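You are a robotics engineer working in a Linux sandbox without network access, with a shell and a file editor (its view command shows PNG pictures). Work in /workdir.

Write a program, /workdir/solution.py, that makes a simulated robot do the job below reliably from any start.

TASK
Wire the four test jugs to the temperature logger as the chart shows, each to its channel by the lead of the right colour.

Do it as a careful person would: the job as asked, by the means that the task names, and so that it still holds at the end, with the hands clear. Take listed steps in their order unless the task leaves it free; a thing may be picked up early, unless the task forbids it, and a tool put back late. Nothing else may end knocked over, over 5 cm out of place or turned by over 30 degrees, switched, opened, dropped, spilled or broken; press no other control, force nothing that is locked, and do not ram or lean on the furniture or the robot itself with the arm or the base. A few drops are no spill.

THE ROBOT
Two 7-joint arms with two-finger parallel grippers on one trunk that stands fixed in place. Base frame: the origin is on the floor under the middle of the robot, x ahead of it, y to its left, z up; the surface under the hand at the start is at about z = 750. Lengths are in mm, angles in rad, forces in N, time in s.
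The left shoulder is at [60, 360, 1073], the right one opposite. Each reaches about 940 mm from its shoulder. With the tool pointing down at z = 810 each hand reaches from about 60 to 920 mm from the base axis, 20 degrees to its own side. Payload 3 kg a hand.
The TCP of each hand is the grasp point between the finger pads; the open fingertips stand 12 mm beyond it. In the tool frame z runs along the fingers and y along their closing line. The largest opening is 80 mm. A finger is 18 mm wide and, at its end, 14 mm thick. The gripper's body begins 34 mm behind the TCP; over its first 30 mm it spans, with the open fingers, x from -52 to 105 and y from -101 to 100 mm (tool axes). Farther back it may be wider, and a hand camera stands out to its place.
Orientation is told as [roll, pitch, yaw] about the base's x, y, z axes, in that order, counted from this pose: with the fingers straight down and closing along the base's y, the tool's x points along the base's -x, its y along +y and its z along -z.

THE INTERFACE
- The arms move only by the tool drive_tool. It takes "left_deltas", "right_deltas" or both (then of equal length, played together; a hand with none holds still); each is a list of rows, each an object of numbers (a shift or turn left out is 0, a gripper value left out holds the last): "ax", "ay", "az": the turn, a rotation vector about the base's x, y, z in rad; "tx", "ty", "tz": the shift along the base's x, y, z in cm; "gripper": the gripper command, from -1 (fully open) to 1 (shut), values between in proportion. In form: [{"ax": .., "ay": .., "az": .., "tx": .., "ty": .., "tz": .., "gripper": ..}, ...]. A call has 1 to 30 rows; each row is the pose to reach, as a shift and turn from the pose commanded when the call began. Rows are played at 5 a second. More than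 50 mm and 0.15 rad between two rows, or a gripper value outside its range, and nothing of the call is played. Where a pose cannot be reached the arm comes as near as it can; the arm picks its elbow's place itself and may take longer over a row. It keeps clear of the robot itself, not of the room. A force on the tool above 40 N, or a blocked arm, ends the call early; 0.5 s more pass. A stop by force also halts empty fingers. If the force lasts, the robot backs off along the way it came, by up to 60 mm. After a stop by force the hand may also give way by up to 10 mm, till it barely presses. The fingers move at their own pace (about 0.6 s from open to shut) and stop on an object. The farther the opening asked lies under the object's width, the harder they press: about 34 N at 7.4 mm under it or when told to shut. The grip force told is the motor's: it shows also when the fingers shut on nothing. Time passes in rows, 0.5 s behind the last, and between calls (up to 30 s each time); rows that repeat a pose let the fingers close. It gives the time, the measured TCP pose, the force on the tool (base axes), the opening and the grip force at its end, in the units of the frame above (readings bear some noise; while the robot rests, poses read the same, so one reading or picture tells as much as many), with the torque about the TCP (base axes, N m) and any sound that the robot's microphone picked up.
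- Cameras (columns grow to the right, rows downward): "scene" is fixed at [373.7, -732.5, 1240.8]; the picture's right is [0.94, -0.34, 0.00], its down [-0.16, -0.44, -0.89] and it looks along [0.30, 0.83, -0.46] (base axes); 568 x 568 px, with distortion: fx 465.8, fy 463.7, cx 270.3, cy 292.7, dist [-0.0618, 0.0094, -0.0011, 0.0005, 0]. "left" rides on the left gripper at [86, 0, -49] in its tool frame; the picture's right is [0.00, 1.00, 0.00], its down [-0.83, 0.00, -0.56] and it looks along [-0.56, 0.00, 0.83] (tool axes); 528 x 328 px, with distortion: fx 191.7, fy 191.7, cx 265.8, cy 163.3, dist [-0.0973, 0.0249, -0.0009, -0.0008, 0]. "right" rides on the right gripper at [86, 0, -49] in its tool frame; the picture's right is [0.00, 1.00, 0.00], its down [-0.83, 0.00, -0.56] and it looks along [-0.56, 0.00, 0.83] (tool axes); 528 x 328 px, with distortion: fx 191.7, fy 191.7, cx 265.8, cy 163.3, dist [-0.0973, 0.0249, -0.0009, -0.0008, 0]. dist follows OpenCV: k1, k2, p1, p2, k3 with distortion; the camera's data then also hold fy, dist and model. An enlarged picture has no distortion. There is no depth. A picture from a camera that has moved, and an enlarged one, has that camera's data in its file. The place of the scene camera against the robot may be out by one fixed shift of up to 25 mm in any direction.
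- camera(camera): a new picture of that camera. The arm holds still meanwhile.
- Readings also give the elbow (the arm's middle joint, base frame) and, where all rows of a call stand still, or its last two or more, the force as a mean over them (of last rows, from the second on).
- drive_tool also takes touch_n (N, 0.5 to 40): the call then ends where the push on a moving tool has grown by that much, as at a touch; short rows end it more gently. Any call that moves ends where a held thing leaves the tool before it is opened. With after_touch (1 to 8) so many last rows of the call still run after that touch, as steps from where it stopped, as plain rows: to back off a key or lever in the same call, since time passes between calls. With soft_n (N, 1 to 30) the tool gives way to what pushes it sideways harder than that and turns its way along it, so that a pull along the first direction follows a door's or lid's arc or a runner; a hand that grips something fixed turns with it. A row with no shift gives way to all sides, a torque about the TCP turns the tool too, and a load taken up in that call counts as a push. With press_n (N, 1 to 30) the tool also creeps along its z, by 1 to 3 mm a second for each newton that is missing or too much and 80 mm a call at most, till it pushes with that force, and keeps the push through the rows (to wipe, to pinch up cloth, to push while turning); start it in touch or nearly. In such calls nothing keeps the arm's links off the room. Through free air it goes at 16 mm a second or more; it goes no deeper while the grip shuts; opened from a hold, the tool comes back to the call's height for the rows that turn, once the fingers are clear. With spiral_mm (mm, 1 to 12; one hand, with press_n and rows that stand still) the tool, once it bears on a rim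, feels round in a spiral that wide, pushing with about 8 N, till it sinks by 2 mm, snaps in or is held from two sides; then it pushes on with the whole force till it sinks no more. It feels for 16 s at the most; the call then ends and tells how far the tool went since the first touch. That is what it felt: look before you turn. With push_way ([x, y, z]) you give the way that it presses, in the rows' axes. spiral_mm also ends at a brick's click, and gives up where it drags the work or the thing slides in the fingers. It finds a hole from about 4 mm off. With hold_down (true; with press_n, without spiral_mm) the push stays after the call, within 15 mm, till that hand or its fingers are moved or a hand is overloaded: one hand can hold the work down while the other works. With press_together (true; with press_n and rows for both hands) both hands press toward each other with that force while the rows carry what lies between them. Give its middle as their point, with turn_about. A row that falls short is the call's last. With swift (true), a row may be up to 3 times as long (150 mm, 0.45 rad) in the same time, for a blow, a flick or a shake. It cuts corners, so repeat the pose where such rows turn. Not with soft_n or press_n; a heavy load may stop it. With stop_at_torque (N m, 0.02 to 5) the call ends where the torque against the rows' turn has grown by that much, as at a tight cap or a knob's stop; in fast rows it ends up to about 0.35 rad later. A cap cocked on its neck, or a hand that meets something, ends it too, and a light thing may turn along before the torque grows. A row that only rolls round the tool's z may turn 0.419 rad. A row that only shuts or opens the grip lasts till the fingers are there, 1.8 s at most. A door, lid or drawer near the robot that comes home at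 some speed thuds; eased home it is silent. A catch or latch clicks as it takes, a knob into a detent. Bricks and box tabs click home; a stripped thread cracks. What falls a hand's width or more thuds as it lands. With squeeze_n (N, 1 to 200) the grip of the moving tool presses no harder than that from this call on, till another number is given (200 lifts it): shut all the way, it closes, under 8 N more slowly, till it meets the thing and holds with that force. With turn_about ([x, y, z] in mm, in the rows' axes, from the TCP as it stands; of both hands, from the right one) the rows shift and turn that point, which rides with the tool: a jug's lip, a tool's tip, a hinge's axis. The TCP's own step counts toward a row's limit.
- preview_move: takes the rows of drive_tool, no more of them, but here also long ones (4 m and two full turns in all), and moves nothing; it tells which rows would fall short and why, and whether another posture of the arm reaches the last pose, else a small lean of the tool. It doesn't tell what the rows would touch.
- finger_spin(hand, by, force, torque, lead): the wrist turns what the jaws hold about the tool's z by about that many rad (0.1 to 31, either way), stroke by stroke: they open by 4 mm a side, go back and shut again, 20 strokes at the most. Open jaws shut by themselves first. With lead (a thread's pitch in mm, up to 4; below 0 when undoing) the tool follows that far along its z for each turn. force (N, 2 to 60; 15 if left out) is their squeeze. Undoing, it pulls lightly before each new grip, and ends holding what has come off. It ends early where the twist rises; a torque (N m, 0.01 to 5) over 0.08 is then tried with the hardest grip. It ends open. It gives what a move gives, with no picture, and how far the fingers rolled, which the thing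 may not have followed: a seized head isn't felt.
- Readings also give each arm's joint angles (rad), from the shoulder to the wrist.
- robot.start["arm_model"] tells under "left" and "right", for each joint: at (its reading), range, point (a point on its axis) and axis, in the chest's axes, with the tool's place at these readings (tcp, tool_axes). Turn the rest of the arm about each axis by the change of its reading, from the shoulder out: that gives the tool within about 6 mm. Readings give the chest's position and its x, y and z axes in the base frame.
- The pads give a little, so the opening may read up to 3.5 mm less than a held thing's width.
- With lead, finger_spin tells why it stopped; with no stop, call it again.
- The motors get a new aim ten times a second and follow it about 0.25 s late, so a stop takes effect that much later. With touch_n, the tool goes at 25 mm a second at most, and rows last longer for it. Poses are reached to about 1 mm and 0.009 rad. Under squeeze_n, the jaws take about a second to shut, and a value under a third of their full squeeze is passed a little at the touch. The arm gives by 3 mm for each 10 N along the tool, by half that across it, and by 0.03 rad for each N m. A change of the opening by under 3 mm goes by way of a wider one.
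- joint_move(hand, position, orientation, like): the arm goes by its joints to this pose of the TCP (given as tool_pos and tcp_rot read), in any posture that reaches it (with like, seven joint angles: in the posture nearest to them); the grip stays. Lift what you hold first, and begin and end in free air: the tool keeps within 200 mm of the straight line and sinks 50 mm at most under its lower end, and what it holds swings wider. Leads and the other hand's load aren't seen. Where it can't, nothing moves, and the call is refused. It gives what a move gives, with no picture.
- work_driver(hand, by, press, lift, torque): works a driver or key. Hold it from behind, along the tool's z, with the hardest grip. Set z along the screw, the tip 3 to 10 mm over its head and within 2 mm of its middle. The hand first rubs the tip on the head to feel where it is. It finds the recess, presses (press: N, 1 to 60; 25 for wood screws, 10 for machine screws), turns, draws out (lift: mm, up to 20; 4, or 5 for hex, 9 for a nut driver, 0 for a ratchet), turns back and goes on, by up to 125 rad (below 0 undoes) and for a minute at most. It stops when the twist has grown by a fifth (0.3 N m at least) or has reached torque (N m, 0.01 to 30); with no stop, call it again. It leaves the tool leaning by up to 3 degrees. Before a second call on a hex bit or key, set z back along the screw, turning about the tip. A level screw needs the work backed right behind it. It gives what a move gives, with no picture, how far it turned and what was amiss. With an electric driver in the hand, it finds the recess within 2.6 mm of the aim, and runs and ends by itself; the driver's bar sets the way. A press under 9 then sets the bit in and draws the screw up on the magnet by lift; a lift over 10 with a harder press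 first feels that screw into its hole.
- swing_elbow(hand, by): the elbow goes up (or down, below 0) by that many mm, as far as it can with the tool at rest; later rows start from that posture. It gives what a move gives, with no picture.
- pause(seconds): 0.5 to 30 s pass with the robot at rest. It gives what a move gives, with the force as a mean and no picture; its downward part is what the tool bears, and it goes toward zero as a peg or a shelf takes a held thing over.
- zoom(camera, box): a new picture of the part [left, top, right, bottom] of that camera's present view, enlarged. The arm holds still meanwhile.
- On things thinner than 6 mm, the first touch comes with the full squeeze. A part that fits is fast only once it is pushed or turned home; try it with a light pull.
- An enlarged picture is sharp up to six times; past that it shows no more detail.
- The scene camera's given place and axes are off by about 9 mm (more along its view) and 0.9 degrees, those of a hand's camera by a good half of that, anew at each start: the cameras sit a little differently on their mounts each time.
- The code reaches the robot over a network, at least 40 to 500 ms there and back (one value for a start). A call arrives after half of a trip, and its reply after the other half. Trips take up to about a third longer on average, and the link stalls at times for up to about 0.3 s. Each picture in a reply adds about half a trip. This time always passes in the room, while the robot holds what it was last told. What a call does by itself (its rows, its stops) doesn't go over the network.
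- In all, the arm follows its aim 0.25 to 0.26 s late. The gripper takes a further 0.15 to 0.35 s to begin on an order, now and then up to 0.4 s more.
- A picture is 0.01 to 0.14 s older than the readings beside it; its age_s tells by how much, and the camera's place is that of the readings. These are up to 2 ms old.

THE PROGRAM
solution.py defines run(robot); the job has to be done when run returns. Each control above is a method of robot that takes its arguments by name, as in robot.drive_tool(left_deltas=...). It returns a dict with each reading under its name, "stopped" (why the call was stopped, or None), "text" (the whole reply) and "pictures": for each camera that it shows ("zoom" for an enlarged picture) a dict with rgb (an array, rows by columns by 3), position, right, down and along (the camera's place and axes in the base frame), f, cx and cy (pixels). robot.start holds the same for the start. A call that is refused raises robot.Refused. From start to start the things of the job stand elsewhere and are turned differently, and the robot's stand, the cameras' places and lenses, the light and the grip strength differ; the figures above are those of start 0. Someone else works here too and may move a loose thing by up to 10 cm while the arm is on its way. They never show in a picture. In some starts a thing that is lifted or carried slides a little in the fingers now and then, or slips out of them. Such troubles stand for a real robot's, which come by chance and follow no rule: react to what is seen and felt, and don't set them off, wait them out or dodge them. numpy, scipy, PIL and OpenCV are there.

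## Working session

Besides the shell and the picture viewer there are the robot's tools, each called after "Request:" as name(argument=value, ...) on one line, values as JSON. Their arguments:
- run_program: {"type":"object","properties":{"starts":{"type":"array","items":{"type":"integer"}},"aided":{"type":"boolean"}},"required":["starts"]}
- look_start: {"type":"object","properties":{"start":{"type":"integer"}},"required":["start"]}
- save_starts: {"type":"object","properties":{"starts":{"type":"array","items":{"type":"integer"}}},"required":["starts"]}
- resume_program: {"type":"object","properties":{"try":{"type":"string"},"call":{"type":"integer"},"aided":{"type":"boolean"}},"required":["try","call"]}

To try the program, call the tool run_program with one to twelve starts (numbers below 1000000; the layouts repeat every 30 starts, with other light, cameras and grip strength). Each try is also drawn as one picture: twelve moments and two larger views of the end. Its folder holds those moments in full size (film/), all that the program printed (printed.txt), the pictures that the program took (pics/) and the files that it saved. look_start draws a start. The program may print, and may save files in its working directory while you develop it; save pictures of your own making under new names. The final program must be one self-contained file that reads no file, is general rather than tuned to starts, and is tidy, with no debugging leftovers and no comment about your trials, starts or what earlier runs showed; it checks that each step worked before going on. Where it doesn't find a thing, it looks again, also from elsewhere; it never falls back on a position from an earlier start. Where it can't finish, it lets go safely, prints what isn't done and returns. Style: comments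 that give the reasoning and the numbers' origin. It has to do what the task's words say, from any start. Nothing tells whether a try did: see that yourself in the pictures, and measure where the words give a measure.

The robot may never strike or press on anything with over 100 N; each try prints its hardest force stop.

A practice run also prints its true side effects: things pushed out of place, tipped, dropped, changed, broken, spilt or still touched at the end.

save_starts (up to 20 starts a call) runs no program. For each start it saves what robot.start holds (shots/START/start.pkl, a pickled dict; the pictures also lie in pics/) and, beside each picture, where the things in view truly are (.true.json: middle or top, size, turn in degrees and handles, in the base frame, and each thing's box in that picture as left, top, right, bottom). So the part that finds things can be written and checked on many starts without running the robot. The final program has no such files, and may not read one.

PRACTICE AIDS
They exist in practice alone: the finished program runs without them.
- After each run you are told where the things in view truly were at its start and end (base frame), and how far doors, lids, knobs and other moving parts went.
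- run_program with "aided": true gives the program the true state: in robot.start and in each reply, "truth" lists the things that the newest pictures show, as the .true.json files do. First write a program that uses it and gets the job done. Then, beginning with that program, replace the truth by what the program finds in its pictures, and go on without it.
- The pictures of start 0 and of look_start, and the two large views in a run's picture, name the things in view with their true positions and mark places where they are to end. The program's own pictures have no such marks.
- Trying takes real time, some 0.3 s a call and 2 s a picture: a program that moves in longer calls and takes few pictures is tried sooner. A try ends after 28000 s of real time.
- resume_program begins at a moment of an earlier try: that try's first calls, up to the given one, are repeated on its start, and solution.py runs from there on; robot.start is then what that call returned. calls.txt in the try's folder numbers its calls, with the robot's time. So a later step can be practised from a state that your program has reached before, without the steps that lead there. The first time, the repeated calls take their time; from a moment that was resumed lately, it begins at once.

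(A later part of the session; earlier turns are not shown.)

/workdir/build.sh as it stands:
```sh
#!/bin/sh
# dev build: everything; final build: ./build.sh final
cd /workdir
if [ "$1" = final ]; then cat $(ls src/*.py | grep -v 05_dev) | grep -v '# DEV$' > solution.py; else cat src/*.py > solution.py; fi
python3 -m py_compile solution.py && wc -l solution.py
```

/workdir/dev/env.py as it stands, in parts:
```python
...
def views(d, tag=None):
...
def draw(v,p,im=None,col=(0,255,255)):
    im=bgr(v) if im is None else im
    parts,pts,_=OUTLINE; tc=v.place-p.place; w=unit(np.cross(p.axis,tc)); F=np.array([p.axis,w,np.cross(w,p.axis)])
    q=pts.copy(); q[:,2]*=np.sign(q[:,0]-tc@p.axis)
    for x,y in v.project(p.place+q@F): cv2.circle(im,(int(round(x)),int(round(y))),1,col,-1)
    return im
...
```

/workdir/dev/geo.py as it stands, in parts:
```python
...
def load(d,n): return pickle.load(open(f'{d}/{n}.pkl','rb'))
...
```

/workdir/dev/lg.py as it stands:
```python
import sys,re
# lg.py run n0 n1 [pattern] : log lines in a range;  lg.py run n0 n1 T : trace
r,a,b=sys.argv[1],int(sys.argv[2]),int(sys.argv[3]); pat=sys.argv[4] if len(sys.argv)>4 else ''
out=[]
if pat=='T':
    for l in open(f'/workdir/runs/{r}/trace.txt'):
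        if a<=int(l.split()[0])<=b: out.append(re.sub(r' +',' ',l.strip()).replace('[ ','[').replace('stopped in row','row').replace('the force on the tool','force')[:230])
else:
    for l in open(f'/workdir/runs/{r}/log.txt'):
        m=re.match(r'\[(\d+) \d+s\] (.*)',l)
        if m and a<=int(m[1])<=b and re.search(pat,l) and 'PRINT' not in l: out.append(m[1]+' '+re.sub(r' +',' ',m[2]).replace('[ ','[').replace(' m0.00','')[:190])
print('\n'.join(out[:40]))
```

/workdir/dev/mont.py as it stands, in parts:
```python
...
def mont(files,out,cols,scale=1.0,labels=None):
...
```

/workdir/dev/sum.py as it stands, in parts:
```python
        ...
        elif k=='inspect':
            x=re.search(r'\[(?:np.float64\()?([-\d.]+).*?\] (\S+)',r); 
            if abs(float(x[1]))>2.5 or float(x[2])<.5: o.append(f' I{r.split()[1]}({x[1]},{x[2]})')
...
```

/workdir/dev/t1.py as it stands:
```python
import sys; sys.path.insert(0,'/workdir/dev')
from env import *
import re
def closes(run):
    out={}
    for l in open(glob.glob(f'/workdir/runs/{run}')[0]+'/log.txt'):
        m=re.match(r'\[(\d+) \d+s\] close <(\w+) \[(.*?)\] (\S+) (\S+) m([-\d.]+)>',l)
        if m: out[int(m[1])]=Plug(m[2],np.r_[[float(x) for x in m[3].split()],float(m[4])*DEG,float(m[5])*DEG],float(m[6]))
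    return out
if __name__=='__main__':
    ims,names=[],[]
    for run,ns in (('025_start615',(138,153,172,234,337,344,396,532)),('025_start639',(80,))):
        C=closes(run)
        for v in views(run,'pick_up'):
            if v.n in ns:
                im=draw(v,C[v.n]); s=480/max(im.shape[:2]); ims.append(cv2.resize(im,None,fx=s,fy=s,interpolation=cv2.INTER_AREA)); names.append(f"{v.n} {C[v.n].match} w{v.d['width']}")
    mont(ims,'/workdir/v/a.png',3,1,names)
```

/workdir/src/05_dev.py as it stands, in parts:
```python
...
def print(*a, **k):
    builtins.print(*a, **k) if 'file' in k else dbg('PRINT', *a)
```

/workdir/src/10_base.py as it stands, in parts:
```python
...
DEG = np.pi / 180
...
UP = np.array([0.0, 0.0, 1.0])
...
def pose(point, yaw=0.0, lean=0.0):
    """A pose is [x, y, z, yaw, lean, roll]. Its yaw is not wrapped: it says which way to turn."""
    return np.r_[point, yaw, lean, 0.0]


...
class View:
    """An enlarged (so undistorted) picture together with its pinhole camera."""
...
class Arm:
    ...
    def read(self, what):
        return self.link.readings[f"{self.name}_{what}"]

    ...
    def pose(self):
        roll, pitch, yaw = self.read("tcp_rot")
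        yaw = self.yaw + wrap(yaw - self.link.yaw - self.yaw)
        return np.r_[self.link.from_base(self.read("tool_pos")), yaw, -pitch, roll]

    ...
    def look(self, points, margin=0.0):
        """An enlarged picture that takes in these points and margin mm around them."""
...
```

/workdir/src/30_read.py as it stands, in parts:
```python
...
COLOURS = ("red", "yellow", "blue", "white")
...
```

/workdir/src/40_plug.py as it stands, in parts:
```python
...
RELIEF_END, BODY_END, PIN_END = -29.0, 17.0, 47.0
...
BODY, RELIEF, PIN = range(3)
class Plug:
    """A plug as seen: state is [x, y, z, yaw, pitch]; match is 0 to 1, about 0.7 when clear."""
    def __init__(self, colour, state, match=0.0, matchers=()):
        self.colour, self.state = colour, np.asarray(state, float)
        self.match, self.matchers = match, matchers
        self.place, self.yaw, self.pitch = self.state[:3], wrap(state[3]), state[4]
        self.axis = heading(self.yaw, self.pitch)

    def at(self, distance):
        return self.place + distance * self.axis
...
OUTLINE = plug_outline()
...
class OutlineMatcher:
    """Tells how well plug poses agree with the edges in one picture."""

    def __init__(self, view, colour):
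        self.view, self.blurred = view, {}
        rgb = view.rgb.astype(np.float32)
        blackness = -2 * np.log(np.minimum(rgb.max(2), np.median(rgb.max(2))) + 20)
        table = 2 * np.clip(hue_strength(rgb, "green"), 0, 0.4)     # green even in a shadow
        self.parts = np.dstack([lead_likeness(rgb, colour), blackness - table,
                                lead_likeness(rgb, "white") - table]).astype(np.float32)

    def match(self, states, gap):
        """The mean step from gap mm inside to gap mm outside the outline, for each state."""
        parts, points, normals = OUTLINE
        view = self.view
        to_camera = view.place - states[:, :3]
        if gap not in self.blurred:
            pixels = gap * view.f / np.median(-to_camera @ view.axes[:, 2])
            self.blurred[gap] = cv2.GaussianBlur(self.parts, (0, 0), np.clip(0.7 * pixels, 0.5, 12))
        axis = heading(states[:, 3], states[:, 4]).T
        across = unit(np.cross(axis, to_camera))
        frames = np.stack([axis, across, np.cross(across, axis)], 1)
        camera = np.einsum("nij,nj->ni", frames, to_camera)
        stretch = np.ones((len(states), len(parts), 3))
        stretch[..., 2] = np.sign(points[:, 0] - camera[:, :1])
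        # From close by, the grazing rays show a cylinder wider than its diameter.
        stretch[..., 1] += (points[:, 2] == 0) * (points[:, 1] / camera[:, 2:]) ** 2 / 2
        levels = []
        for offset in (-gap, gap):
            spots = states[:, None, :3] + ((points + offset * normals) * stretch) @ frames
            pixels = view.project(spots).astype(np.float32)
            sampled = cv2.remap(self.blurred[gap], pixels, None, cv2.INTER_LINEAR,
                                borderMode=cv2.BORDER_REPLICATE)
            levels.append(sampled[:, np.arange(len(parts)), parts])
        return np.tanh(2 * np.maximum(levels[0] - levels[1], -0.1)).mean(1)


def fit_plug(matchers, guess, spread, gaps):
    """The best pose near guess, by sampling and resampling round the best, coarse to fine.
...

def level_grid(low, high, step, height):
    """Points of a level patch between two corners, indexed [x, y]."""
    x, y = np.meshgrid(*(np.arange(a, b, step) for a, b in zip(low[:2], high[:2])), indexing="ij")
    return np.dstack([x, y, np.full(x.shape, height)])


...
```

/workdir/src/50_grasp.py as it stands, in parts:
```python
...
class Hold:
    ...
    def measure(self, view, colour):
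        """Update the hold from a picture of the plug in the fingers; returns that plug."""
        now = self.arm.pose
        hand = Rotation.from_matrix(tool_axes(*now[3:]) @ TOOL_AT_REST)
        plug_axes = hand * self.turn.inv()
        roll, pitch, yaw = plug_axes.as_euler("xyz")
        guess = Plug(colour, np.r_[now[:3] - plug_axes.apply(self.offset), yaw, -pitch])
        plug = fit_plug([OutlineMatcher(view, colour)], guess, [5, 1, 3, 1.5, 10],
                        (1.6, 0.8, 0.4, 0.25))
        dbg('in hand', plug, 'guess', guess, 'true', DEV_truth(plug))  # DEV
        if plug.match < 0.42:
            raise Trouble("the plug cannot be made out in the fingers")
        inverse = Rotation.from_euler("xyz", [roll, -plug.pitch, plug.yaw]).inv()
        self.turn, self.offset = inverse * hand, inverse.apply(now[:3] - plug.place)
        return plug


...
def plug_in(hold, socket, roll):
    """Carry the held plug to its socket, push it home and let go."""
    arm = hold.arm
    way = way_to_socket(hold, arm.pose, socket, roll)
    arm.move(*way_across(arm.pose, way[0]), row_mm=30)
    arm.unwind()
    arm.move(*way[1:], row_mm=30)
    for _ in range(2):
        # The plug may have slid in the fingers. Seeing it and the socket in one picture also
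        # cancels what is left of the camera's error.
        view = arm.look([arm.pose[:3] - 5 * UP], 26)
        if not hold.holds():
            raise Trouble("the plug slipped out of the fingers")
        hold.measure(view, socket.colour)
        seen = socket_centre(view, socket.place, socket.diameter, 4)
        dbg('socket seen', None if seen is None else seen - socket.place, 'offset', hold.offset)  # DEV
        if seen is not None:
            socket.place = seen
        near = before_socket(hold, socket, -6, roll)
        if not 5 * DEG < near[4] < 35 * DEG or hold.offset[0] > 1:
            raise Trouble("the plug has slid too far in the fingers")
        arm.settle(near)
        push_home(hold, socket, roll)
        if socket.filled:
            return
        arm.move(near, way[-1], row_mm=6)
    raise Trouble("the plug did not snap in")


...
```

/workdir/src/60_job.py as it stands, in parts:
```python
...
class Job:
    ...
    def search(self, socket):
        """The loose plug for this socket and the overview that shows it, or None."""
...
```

```bash
cd /workdir && ./build.sh final; python3 dev/sum.py 028; grep -c disagree runs/028_*/log.txt | cut -d_ -f2 | tr '\n' ' '
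```

```text
1456 solution.py
615:  Als Al 1rT Ble 1re 1r Crn Cr 1rs+ 3lppe 3ls+ 2rs+ 4le 4ls@+ Cr Drs Dr Cr Dr Crs+ Ble Bl Al Bl Al Bls+ Als+ Drs+ | el 377 
1201:  Als Al Crs Cr 1re 1rs+ 3ls+ 2re 2rs+ 4le 4ls+ Bls Bl Als Al Bl Al Bls+ Cr Drs Dr Cr Dr Crs+ Als+ Drs+ | el 377 
1202:  Ale Al Crs Cr Drn Dr 1rpe 1rs+ 3ls 3ls+ 2rn 2rs+ 4ln 4ls@+ Ble Bl Als Al Bl Al Bls+ Crs Cr Drs Dr Cr Dr Crs+ Als+ Drs+ | el 378 
1204:  Aln Al Crs Cr Dre Dr 1re 1rs@+ 2rs+ 3ln 3ls@+ 4le 4ls+ Ble Bl Al Bl Al Bls+ Cr Drs Dr Cr Dr Crs+ Als+ Drs+ | el 386 
1205:  Als Al Crs Cr 1re 1rs+ 3le 3ls+ 2rs+ 4le 4ls+ Crs Cr Drs Dr Cr Dr Crs+ Ble Bl Al Bl Al Bls+ Als+ Drs+ | el 369 
1206:  Ble[!78 stopped in row 8 (left hand): the held] BlNe Ble Bl Crs Cr 3le 3ls+ 1rpe 1rs+ 2rs+ 4le 4ln 4ls+ Ble Bl Als Al Bl Al Bls+ Crs Cr Dre Dr Cr Dr Crs+ Als+ Drs+ | el 382 
1208:  Ale Al Crs Cr 1re 1rs+ 3ls@@-[!186 the plug did not snap in] 3ls@@[!223 the plug did not snap in] 3le 3ls@@-[!282 the plug did not snap in] 3ls@-+ 2re[!328 stopped in row 2 (right hand): the hel] 2re 2rs@+ 4ls+ Ble Bl Aln Al Bl Al Bls@-[!473 the plug has slid too far in the finge] Bls+ Crs Cr Drs Dr Cr Dr Crs+ Als+ Drs+ | el 390 
1210:  Crs Cr 1re 1rs@+ 3le 3ls+ 4le 4ls+ 2rs@+ Cr Drs Dr Cr Dr Crs+ Bls Bl Als Als Al Bl Al Bls+ Als+ Drs+ | el 345 
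1211:  Als Al Crs Cr 1re 1rs+ 3ls+ 2rpn 2rpe 2rpe 2rNe 2rpe 2rs+ 4le 4ls+ Cr Dr Cr Dr Crs+ BlT[!362 the plug has slid too far in the finge] Bl Aln Al Bl Al 1r? 1r60 1le 1r? 1r60 1ls@+ Bls+ Als+ Drs+ | el 397 
1218:  Crs Cr 1re 1rs@+ 2re 2rs+ 3ls+ 4le 4ls+ Ble Bl Als Al Bl Al Bls+ Cr Drs Dr Cr Dr Crs+ Als+ Drs+ | el 412 
1219:  Aln Al Crs Cr Drn Dr 1re 1rs+ 3ls 3ls+ 2rs+ 4le 4ls@+ Ble Bl Al Bl Al Bls+ Cr Drs Dr Cr Dr Crs+ Als+ Drs+ | el 372 
1220:  Als Al Crs Cr Drs Dr 1re 1rs+ 3le 3ls+ 2rs+ 4le 4ls+ Ble Bl Al Bl Al Bls+ Cr Drs Dr Cr Dr Crs+ Als+ Drs+ | el 399 
start1201/log.txt:0 start1202/log.txt:0 start1204/log.txt:1 start1205/log.txt:0 start1206/log.txt:0 start1208/log.txt:0 start1210/log.txt:0 start1211/log.txt:0 start1218/log.txt:0 start1219/log.txt:0 start1220/log.txt:0 start615/log.txt:2 
```

```bash
cd /workdir && python3 dev/lg.py 028_start1208 0 300 'survey|origin|socket seen|push|SPIRAL|in hand' | cut -c1-135; cat > dev/t7.py <<'E'
import sys; sys.path.insert(0,'/workdir/dev')
from t1 import *
def inhand(run):
    out={}
    for l in open(glob.glob(f'/workdir/runs/{run}')[0]+'/log.txt'):
        m=re.match(r'\[(\d+) \d+s\] in hand <(\w+) \[(.*?)\] (\S+) (\S+) m([-\d.]+)>',l)
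        if m: out[int(m[1])]=Plug(m[2],np.r_[[float(x) for x in m[3].split()],float(m[4])*DEG,float(m[5])*DEG],float(m[6]))
    return out
if __name__=='__main__':
    run=sys.argv[1]; C=inhand(run); ims,names=[],[]
    for v in views(run,'plug_in'):
        if v.n in C and str(v.n) in sys.argv[2:] or len(sys.argv)==2 and len(ims)<4:
            ims.append(draw(v,C[v.n])); names.append(f"{v.n} {v.d['hand']}")
    mont(ims,'/workdir/v/a.png',2,1.2,names)
E
python3 dev/t7.py 028_start1208
```

```text
50 survey [13 13 13 12 4 4 4 3] 0.16 0.12 [[-1.1, 2.1, -11.4, 0.3, 0.4, 0.3], [0.7, 1.4, 0.8, -0.7, 0.7, 0.4]]
63 origin [644.98 -0.28 750.2 ] 0.07801038553240093
140 in hand <white [-62.6 74.5 33.3] 0 1.6 m0.55> guess <white [-64.1 75.6 34.5] 0 0.0> true None
140 socket seen [0. -0.05 -0.36] offset [-8.26 1.12 8.41]
144 push 12 reached 11.1 [-0.7, 2.5, 0.1] False False
145 push 40.0 reached 32.0 [-1.1, 0.5, -0.6] True True
165 in hand <blue [-59.8 -24.2 29.6] 0 -7.1 m0.57> guess <blue [-61.1 -23.9 33.8] -0 -0.1> true None
165 socket seen None offset [-9.64 0.33 10.03]
167 push 12 reached 2.2 [-1.8, 0.6, -0.1] True False
168 SPIRAL [-9.73 -3.63 5.25 0.01 0. -0. ]
170 in hand <blue [-58.8 -24.8 31. ] -1 -6.1 m0.56> guess <blue [-58.8 -24.5 30.9] -0 -6.9> true None
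170 socket seen None offset [-9.52 0.59 10.02]
174 push 12 reached 1.8 [-1.3, 0.1, -0.2] True False
175 SPIRAL [-0.75 -0.4 -7.33 -0. -0.03 -0. ]
176 push 40.0 reached 13.9 [0.6, 0.5, 0.1] True False
204 in hand <blue [-61.4 -23.8 29.6] 0 -7.6 m0.57> guess <blue [-63.3 -24.4 35.5] -0 0.0> true None
204 socket seen None offset [-10.57 -0.53 11.59]
208 push 12 reached 2.0 [-1.1, -0.5, -1.0] True False
209 SPIRAL [-9.7 -2.37 4.6 0. -0. -0. ]
211 in hand <blue [-60.4 -25.7 31.5] 1 -7.8 m0.58> guess <blue [-57.8 -25.1 29.3] 0 -7.5> true None
211 socket seen None offset [-7.83 0.18 9.73]
214 push 12 reached -0.4 [-1.8, -0.9, -0.2] True False
215 SPIRAL [-12.24 -2.48 5.26 0. 0. -0. ]
262 in hand <blue [-60.7 -25.4 29.4] 1 -8.2 m0.58> guess <blue [-63.5 -25.9 33.6] -0 0.1> true None
262 socket seen None offset [-11.36 -0.26 9.72]
265 push 12 reached 2.5 [-2.2, 0.2, 0.8] True False
266 SPIRAL [-9.32 -3.64 5.57 0.01 -0. 0. ]
268 in hand <blue [-58.1 -25.9 33.4] 0 -5.8 m0.57> guess <blue [-58.5 -25.5 32.6] 1 -8.2> true None
268 socket seen [0. -0.09 -0.58] offset [-11.21 0.05 9.29]
272 push 12 reached 2.6 [-1.7, 1.1, 0.3] True False
273 SPIRAL [0.14 0.94 -4.72 -0.01 -0.03 0. ]
274 push 40.0 reached 19.4 [0.1, 0.1, 0.5] True False
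300 in hand <blue [-60.3 -25.6 30.4] -1 -4.7 m0.53> guess <blue [-61. -24.8 33.4] -0 -0.1> true None
300 socket seen None offset [-8.55 0.72 9.34]
```

View /workdir/v/a.png

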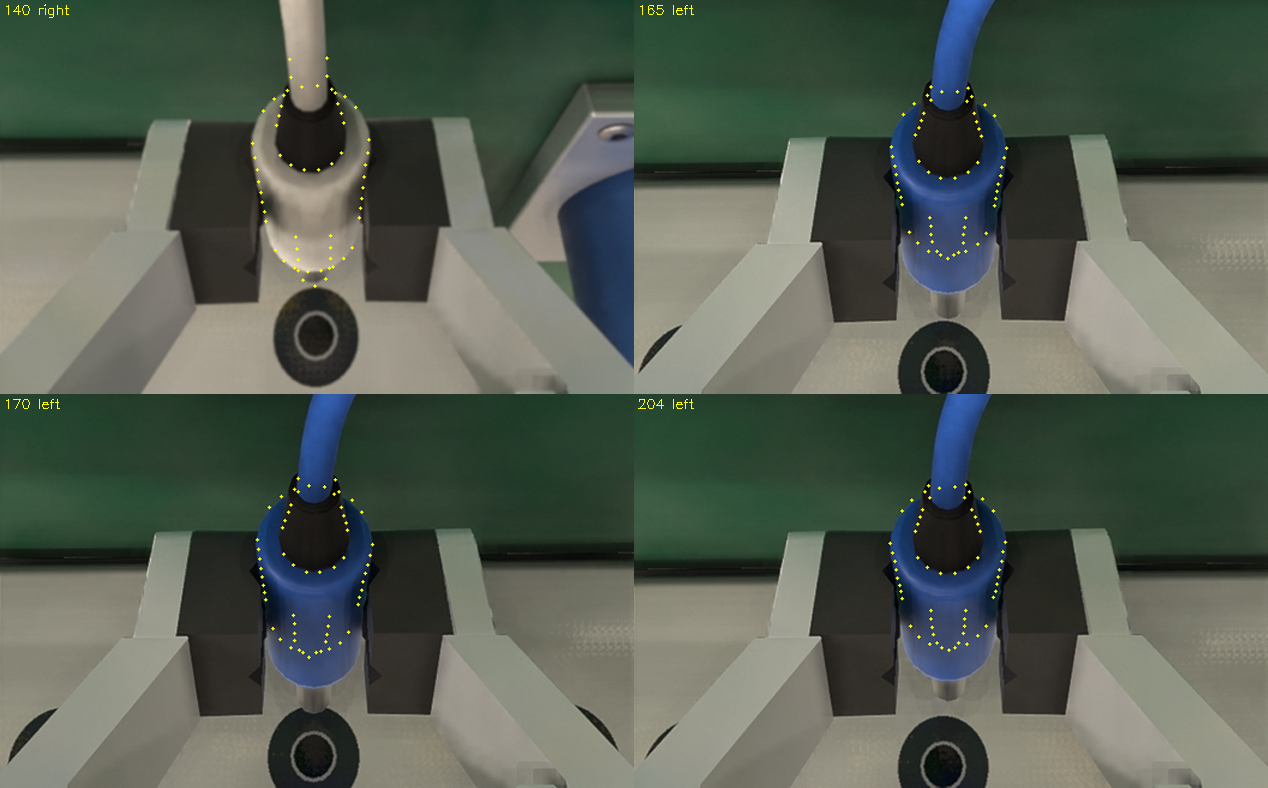

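```bash
cd /workdir && cat > dev/t8.py <<'E'
import sys; sys.path.insert(0,'/workdir/dev')
from t1 import *
PL=r'<(\w*) \[(.*?)\] (\S+) (\S+) m([-\d.]+)>'
def P(m,c): return Plug(c,np.r_[[float(x) for x in m[2].split()],float(m[3])*DEG,float(m[4])*DEG],float(m[5]))
if __name__=='__main__':
    S=[]
    for d in sorted(glob.glob('/workdir/runs/0[12]*_*')):
        if not os.path.exists(d+'/views.pkl') or int(os.path.basename(d)[:3])<16: continue
        L={}; last=None
        for l in open(d+'/log.txt'):
            if ' in hand ' in l:
                ms=list(re.finditer(PL,l)); c=ms[0][1]; last=L[int(l[1:].split()[0])]=dict(colour=c,fit=P(ms[0],c).state,match=float(ms[0][5]),guess=P(ms[1],c).state,true=P(ms[2],c).state if len(ms)>2 else None,spiral=None,seen=None)
            if 'socket seen' in l and last is not None: last['seen']='None' not in l
            if 'SPIRAL' in l and last is not None: last['spiral']=[float(x) for x in re.search(r'SPIRAL \[(.*?)\]',l)[1].split()][:3]
        for v in views(d,'plug_in'):
            if v.n in L: S.append(dict(L[v.n],run=os.path.basename(d),n=v.n,hand=v.d['hand'],pose=v.d['pose'],view=(cv2.imencode('.png',v.rgb)[1],v.place,v.axes,v.f,v.centre)))
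    pickle.dump(S,open('/workdir/dev/hand.pkl','wb'))
    print(len(S),sum(s['true'] is not None for s in S),'unseen',collections.Counter(s['run'] for s in S if not s['seen']))
    for c in COLOURS:
        for jug in (0,1):
            T=[s for s in S if s['colour']==c and (s['fit'][2]>120)==jug]; print(c,jug,len(T),'spirals',sum(s['spiral'] is not None for s in T),[np.round(s['spiral'][1:]).astype(int).tolist() for s in T if s['spiral']][:14])
E
python3 dev/t8.py; cat > dev/t9.py <<'E'
import sys; sys.path.insert(0,'/workdir/dev')
from t1 import *
S=pickle.load(open('/workdir/dev/hand.pkl','rb'))
def V(s): return View(cv2.imdecode(s['view'][0],1),*s['view'][1:])
if __name__=='__main__':
  for s in S:
    if s['run']=='028_start1208' and s['n'] in (165,204,262):
        m=OutlineMatcher(V(s),s['colour'])
        for p in (-10,0,10):
            print(s['n'],p,fit_plug([m],Plug(s['colour'],s['guess']+[0,0,0,0,p*DEG]),[5,1,3,1.5,3],(1.6,0.8,0.4,0.25)),fit_plug([m],Plug(s['colour'],s['guess']+[0,0,0,0,p*DEG]),[5,1,3,1.5,3],(0.8,0.4,0.25)))
E
python3 dev/t9.py
```

```text
563 359 unseen Counter({'028_start1208': 8, '019_start33': 6, '019_start44': 6, '017_start23': 5, '019_start52': 5, '016_start18': 4, '016_start23': 4, '016_start24': 4, '017_start24': 4, '018_start18': 4, '019_start30': 4, '019_start34': 4, '019_start55': 4, '020_start36': 4, '020_start45': 4, '021_start32': 4, '016_start16': 3, '016_start17': 3, '016_start21': 3, '019_start36': 3, '021_start49': 3, '016_start20': 2, '020_start41': 2, '021_start43': 2, '021_start50': 2, '025_start637': 2, '028_start1220': 2, '016_start19': 1, '016_start26': 1, '016_start28': 1, '017_start28': 1, '019_start37': 1, '019_start40': 1, '020_start39': 1, '020_start43': 1, '024_start603': 1, '024_start628': 1, '025_start612': 1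, '025_start613': 1, '025_start616': 1, '025_start617': 1, '025_start639': 1, '025_start652': 1, '025_start654': 1, '025_start658': 1, '028_start1201': 1, '028_start1210': 1, '028_start1211': 1, '028_start615': 1})
red 0 69 spirals 10 [[1, 1], [1, 0], [1, 1], [0, 1], [1, 0], [1, 0], [-1, 2], [0, 0], [1, 2], [0, 1]]
red 1 70 spirals 2 [[-1, 2], [0, 0]]
yellow 0 71 spirals 17 [[-1, 1], [0, 1], [0, 2], [0, 2], [0, 2], [0, 0], [-1, 0], [-1, 2], [0, 4], [-2, 1], [-1, 2], [0, 1], [-1, 1], [0, 2]]
yellow 1 69 spirals 3 [[1, 1], [0, 1], [-1, 10]]
blue 0 74 spirals 12 [[0, 0], [1, 1], [0, 0], [0, 0], [0, 1], [-4, 5], [0, -7], [-2, 5], [-2, 5], [-4, 6], [1, -5], [-1, -3]]
blue 1 67 spirals 1 [[0, 1]]
white 0 72 spirals 17 [[-1, 1], [0, 1], [0, 1], [-1, 0], [0, 0], [0, 1], [1, 1], [0, 2], [0, 0], [0, 1], [0, 2], [0, 1], [1, 1], [0, 2]]
white 1 71 spirals 6 [[1, 1], [-1, 5], [-4, 5], [1, 1], [0, -1], [-1, 12]]
165 -10 <blue [-59.9 -24.2  29.6] 0 -7.4 m0.57> <blue [-60.  -24.2  29.6] 0 -7.4 m0.57>
165 0 <blue [-59.9 -24.3  32.6] -0 3.1 m0.59> <blue [-60.3 -24.4  32.8] -0 2.8 m0.59>
165 10 <blue [-58.9 -24.2  32.4] -0 3.5 m0.59> <blue [-60.  -24.4  32.6] -0 3.0 m0.59>
204 -10 <blue [-61.5 -23.8  29.3] 0 -9.0 m0.57> <blue [-61.4 -23.9  29.8] -0 -7.1 m0.56>
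204 0 <blue [-61.9 -24.1  32.3] -1 0.4 m0.58> <blue [-64.9 -23.8  33.5] -0 -0.6 m0.59>
204 10 <blue [-61.4 -23.9  32.2] -0 0.6 m0.58> <blue [-64.5 -23.8  33.4] -0 -0.4 m0.59>
262 -10 <blue [-60.3 -25.4  29.2] 1 -8.3 m0.58> <blue [-60.4 -25.5  29.5] 1 -7.5 m0.57>
262 0 <blue [-62.8 -25.8  33. ] -0 0.1 m0.59> <blue [-64.1 -25.7  33.4] -0 -0.1 m0.59>
262 10 <blue [-60.8 -26.   32.2] -1 1.1 m0.58> <blue [-61.2 -25.9  32.3] -1 0.9 m0.58>
```

```bash
cd /workdir && python3 - <<'E'
p='src/40_plug.py'; s=open(p).read()
def rep(old,new):
    global s
    assert s.count(old)==1, old
    s=s.replace(old,new)
rep('''    def __init__(self, view, colour):
        self.view, self.blurred = view, {}
''','''    def __init__(self, view, colour, front_weight=1.0):
        self.view, self.blurred = view, {}
        parts, _, normals = OUTLINE
        self.weights = np.where((parts == BODY) & (normals[:, 0] > 0), front_weight, 1.0)
''')
rep('''        return np.tanh(2 * np.maximum(levels[0] - levels[1], -0.1)).mean(1)
''','''        return np.average(np.tanh(2 * np.maximum(levels[0] - levels[1], -0.1)), 1, self.weights)
''')
open(p,'w').write(s)
E
cat > dev/t10.py <<'E'
import sys; sys.path.insert(0,'/workdir/dev')
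from t9 import *
from multiprocessing import Pool
G=(1.6,0.8,0.4,0.25)
def one(s):
    cv2.setNumThreads(1); v=V(s); c=s['colour']; g=Plug(c,s['guess']); out={'old':(s['fit'],s['match'])}
    for w in (2,3.5):
        p=fit_plug([OutlineMatcher(v,c,w)],g,[5,1,3,1.5,10],G); out[w]=(p.state,p.match)
    return out
if __name__=='__main__':
    with Pool(2) as Q: R=Q.map(one,S)
    pickle.dump(R,open('/workdir/dev/hand_r.pkl','wb'))
    tip=lambda st:Plug('',st).at(PIN_END)
    for k in R[0]:
        for c in COLOURS:
            E=np.array([tip(r[k][0])-tip(s['true']) for r,s in zip(R,S) if s['true'] is not None and s['colour']==c and np.linalg.norm(s['true'][:3]-s['guess'][:3])<30])
            z=E[:,2]-np.median(E[:,2]); M=[r[k][1] for r,s in zip(R,S) if s['colour']==c]
            print(k,c,len(E),'median',np.median(E,0).round(1),'|z| 50/90/100',np.percentile(abs(z),[50,90,100]).round(1),'|x| 90',np.percentile(abs(E[:,0]),90).round(1),'match',np.percentile(M,[0,2,50]).round(2))
    for r,s in zip(R,S):
        d=[round(float((tip(r[k][0])-tip(s['fit']))[2]),1) for k in (2,3.5)]
        if max(map(abs,d))>2 or s['spiral'] and abs(s['spiral'][2])>3: print(s['run'],s['n'],s['colour'],d,'true',None if s['true'] is None else round(float((tip(s['true'])-tip(s['fit']))[2]),1),'spiral',s['spiral'] and s['spiral'][::2])
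E
time OMP_NUM_THREADS=1 OPENBLAS_NUM_THREADS=1 python3 dev/t10.py
```

```text
old red 91 median [-0.8  0.1  1.1] |z| 50/90/100 [ 0.5  1.3 33.3] |x| 90 3.4 match [0.61 0.63 0.67]
old yellow 91 median [-1.2 -0.1  1. ] |z| 50/90/100 [ 0.6  1.6 26.7] |x| 90 3.6 match [0.5  0.6  0.66]
old blue 86 median [-0.9 -0.4  1. ] |z| 50/90/100 [ 0.7  7.1 24.8] |x| 90 10.3 match [0.53 0.57 0.63]
old white 91 median [1.2 0.4 0.6] |z| 50/90/100 [ 0.9 13.9 30.6] |x| 90 18.0 match [0.54 0.55 0.62]
2 red 91 median [-0.7  0.1  1. ] |z| 50/90/100 [ 0.5  1.3 33. ] |x| 90 3.3 match [0.65 0.66 0.69]
2 yellow 91 median [-1.3  0.1  1. ] |z| 50/90/100 [ 0.5  1.5 26.5] |x| 90 3.6 match [0.6  0.63 0.68]
2 blue 86 median [-0.8 -0.4  0.9] |z| 50/90/100 [ 0.7  6.9 24.6] |x| 90 10.3 match [0.59 0.6  0.65]
2 white 91 median [1.1 0.4 0.6] |z| 50/90/100 [ 0.8 14.1 30.7] |x| 90 18.1 match [0.53 0.54 0.62]
3.5 red 91 median [-0.7  0.1  1.1] |z| 50/90/100 [ 0.4  1.3 33.1] |x| 90 3.3 match [0.68 0.69 0.72]
3.5 yellow 91 median [-1.3  0.1  1. ] |z| 50/90/100 [ 0.5  1.6 26.5] |x| 90 3.3 match [0.64 0.66 0.71]
3.5 blue 86 median [-1.  -0.3  0.9] |z| 50/90/100 [ 0.7  6.9 24.6] |x| 90 10.9 match [0.61 0.62 0.67]
3.5 white 91 median [1.  0.4 0.6] |z| 50/90/100 [ 0.8 14.2 30.8] |x| 90 18.0 match [0.5  0.53 0.62]
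018_start18 503 white [12.9, 12.9] true 12.9 spiral [-11.43, 4.65]
018_start18 508 white [-0.8, -1.3] true 11.5 spiral [-11.06, 4.51]
020_start36 227 yellow [-0.1, -0.8] true -2.0 spiral [-3.12, 4.39]
021_start32 456 yellow [18.5, 18.4] true 17.6 spiral [14.04, 9.74]
021_start32 483 yellow [-14.4, -14.4] true -1.4 spiral None
028_start1204 160 white [0.1, 11.7] true None spiral [3.91, 1.66]
028_start1208 165 blue [11.3, 11.3] true None spiral [-9.73, 5.25]
028_start1208 170 blue [10.3, 10.3] true None spiral [-0.75, -7.33]
028_start1208 204 blue [9.7, 9.6] true None spiral [-9.7, 4.6]
028_start1208 211 blue [9.1, 9.0] true None spiral [-12.24, 5.26]
028_start1208 262 blue [10.6, 10.6] true None spiral [-9.32, 5.57]
028_start1208 268 blue [7.9, 7.9] true None spiral [0.14, -4.72]
028_start1208 300 blue [5.8, 5.8] true None spiral [0.28, -3.07]
028_start1208 308 blue [3.6, 3.9] true None spiral None
028_start1208 459 white [12.4, 12.4] true None spiral [19.17, 11.76]
028_start1220 164 white [2.7, 3.2] true None spiral None
real	2m2.397s
user	3m59.267s
sys	0m0.486s
```

```bash
cd /workdir && cat > dev/t11.py <<'E'
import sys; sys.path.insert(0,'/workdir/dev')
from t9 import *
R=pickle.load(open('/workdir/dev/hand_r.pkl','rb')); ims=[];names=[]
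for r,s in zip(R,S):
    if (s['run'][-4:],s['n']) in (('rt32',483),('1208',459),('1204',160),('rt18',508)):
        v=V(s); im=draw(v,Plug('',r['old'][0])); im=draw(v,Plug('',r[3.5][0]),im,(0,0,255)); w=im.shape[1]; ims.append(im[:,w//2-110:w//2+110]); names.append(f"{s['run'][-4:]} {s['n']}")
        m=OutlineMatcher(v,s['colour'],2); o=[]
        for p in (-10,0,10):
            q=fit_plug([m],Plug(s['colour'],s['guess']+[0,0,0,0,p*DEG]),[5,1,3,1.5,4],(1.6,0.8,0.4,0.25)); o.append((round(q.pitch/DEG,1),[round(float(m.match(q.state[None],g)[0]),2) for g in (1,0.4,0.25)]))
        print(names[-1],'guess',round(s['guess'][4]/DEG),'old',round(s['fit'][4]/DEG),o)
mont(ims,'/workdir/v/a.png',4,1.6,names)
E
python3 dev/t11.py | sed 's/np.float64//g'
```

```text
rt18 508 guess -8 old -8 [((-8.8), [0.54, 0.48, 0.41]), ((-8.7), [0.54, 0.48, 0.41]), ((4.3), [0.56, 0.59, 0.6])]
rt32 483 guess 0 old 0 [((-14.0), [0.64, 0.52, 0.43]), ((0.1), [0.64, 0.58, 0.52]), ((0.2), [0.64, 0.58, 0.52])]
1204 160 guess 0 old -3 [((-3.1), [0.57, 0.59, 0.59]), ((-2.9), [0.57, 0.59, 0.59]), ((7.7), [0.53, 0.43, 0.4])]
1208 459 guess 0 old -10 [((1.4), [0.57, 0.59, 0.59]), ((1.5), [0.57, 0.59, 0.59]), ((1.5), [0.57, 0.59, 0.59])]
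```

View /workdir/v/a.png

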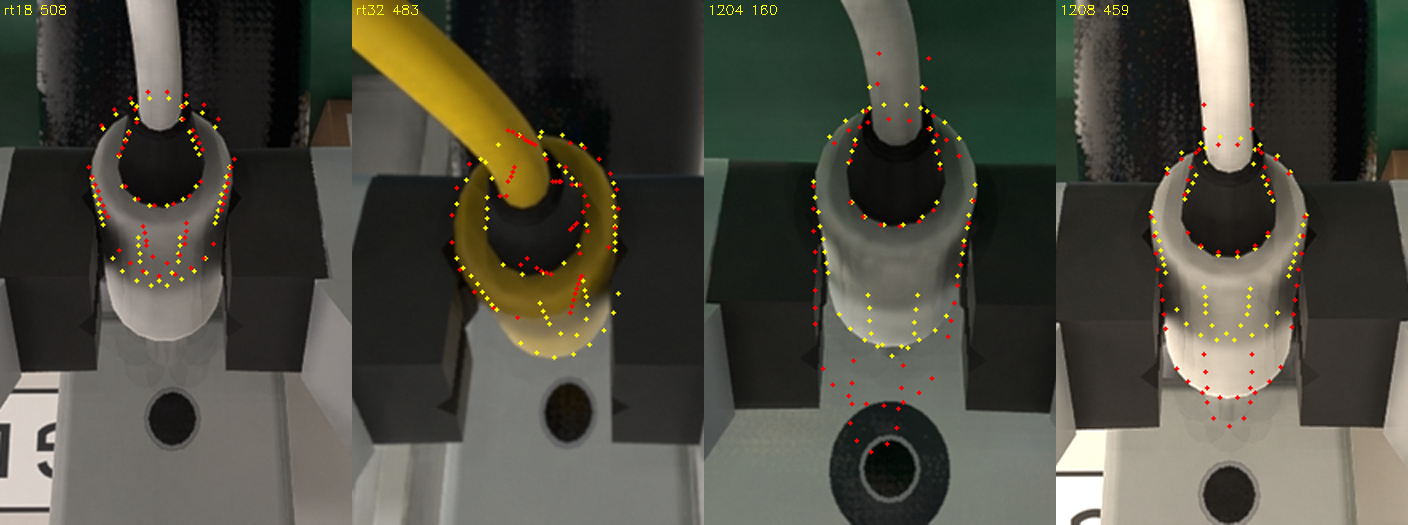

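```bash
cd /workdir && python3 - <<'E'
p='src/50_grasp.py'; s=open(p).read()
def rep(old,new):
    global s
    assert s.count(old)==1, old
    s=s.replace(old,new)
rep('''        plug = fit_plug([OutlineMatcher(view, colour)], guess, [5, 1, 3, 1.5, 10],
                        (1.6, 0.8, 0.4, 0.25))
''','''        plug = fit_from_behind(view, guess)
''')
rep('''arm.look([arm.pose[:3] - 5 * UP], 26)''','''arm.look([arm.pose[:3] - 5 * UP, socket.place - 10 * UP], 26)''')
open(p,'w').write(s)
p='src/40_plug.py'; s=open(p).read()
rep('''def level_grid(''','''def fit_from_behind(view, guess):
    """The pose of a plug that is seen nearly along its axis, as in the fingers.

    Only the body's front rim then tells the pitch, and shading on the body can pass for it. So the
    rim counts double, and of fits begun at three pitches the one on the sharpest edges wins.
    """
    matcher, gaps = OutlineMatcher(view, guess.colour, front_weight=2), (1.6, 0.8, 0.4, 0.25)
    fits = [fit_plug([matcher], Plug(guess.colour, guess.state + [0, 0, 0, 0, pitch * DEG]),
                     [5, 1, 3, 1.5, 4], gaps) for pitch in (-10, 0, 10)]
    return max(fits, key=lambda fit: matcher.match(fit.state[None], gaps[-1])[0])


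def level_grid(''')
open(p,'w').write(s)
s=open('dev/t10.py').read()
s=s.replace("for w in (2,3.5):\n        p=fit_plug([OutlineMatcher(v,c,w)],g,[5,1,3,1.5,10],G)","for w in (2,):\n        p=fit_from_behind(v,g)").replace("for k in (2,3.5)","for k in (2,)").replace("for k in R[0]:","for k in (2,):").replace("max(map(abs,d))>2 ","max(map(abs,d))>1.5 ")
open('dev/t10.py','w').write(s)
E
time OMP_NUM_THREADS=1 OPENBLAS_NUM_THREADS=1 python3 dev/t10.py; python3 dev/lg.py 028_start1211 335 400 'find|tug|in hand|socket seen|TROUBLE' | cut -c1-150
```

```text
2 red 91 median [-0.8  0.1  1. ] |z| 50/90/100 [ 0.5  1.2 33. ] |x| 90 3.5 match [0.65 0.66 0.69]
2 yellow 91 median [-1.3  0.1  1. ] |z| 50/90/100 [ 0.5  1.5 45. ] |x| 90 3.2 match [0.43 0.63 0.68]
2 blue 86 median [-0.9 -0.4  0.9] |z| 50/90/100 [ 0.7  6.9 24.8] |x| 90 9.7 match [0.59 0.6  0.65]
2 white 91 median [1.3 0.4 0.6] |z| 50/90/100 [ 0.8 14.1 30.8] |x| 90 18.1 match [0.53 0.54 0.62]
018_start18 503 white [12.9] true 12.9 spiral [-11.43, 4.65]
018_start18 508 white [13.4] true 11.5 spiral [-11.06, 4.51]
020_start36 227 yellow [-0.1] true -2.0 spiral [-3.12, 4.39]
021_start32 450 yellow [20.3] true 20.4 spiral None
021_start32 456 yellow [-26.4] true 17.6 spiral [14.04, 9.74]
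028_start1208 165 blue [11.2] true None spiral [-9.73, 5.25]
028_start1208 170 blue [10.3] true None spiral [-0.75, -7.33]
028_start1208 204 blue [9.7] true None spiral [-9.7, 4.6]
028_start1208 211 blue [8.7] true None spiral [-12.24, 5.26]
028_start1208 262 blue [10.6] true None spiral [-9.32, 5.57]
028_start1208 268 blue [7.9] true None spiral [0.14, -4.72]
028_start1208 300 blue [5.8] true None spiral [0.28, -3.07]
028_start1208 308 blue [3.6] true None spiral None
028_start1208 459 white [12.4] true None spiral [19.17, 11.76]
028_start1208 466 white [40.3] true None spiral None
028_start1220 164 white [3.3] true None spiral None
335 in hand <red [-63.3 -184.6 207.1] 1 0.7 m0.67> guess <red [-62.5 -184.2 208.5] 0 0.1> true None
335 socket seen [0. -0.43 0.13] offset [-6.09 0.46 8.46]
345 find jug B left None [<white [-68. 273.5 7.4] 36 -1.7 m0.90>] true [None]
345 tug
362 in hand <white [-62.2 74.2 35.1] 0 12.7 m0.68> guess <white [-62.7 74.7 36.1] 0 -0.2> true None
362 socket seen None offset [-5.52 0.51 9.39]
362 TROUBLE jug B the plug has slid too far in the fingers
371 find jug B left None [<white [-133. 365.5 7.5] 47 0.0 m0.95>, <white [-142.8 70.6 7.7] 11 0.3 m0.89>] true [None, None]
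372 find jug A left None [<yellow [-176.7 355.4 8.3] 79 -2.2 m0.73>] true [None]
388 find jug A left None [<yellow [-202.2 408.9 8.3] 86 0.4 m0.79>] true [None]
389 find jug B left None [<white [-128. 377.1 7.5] 33 0.2 m0.95>, <white [-142.4 71.3 7.7] 4 -1.7 m0.90>] true [None, None]
390 find jug A left None [<yellow [-202. 409.6 8.2] 86 0.5 m0.78>] true [None]
391 find channel 1 right None [] true []
394 find channel 1 right 60 [<white [-142.2 71.8 7.8] 5 -0.9 m0.82>] true [None]
395 find channel 1 left None [<white [-142.2 71.8 7.8] 5 -0.9 m0.82>, <white [-128. 377. 7.5] 33 -0.0 m0.95>] true [None, None]
real	2m22.721s
user	4m36.662s
sys	0m0.505s
```

```bash
cd /workdir && ./build.sh
```

```text
1536 solution.py
```

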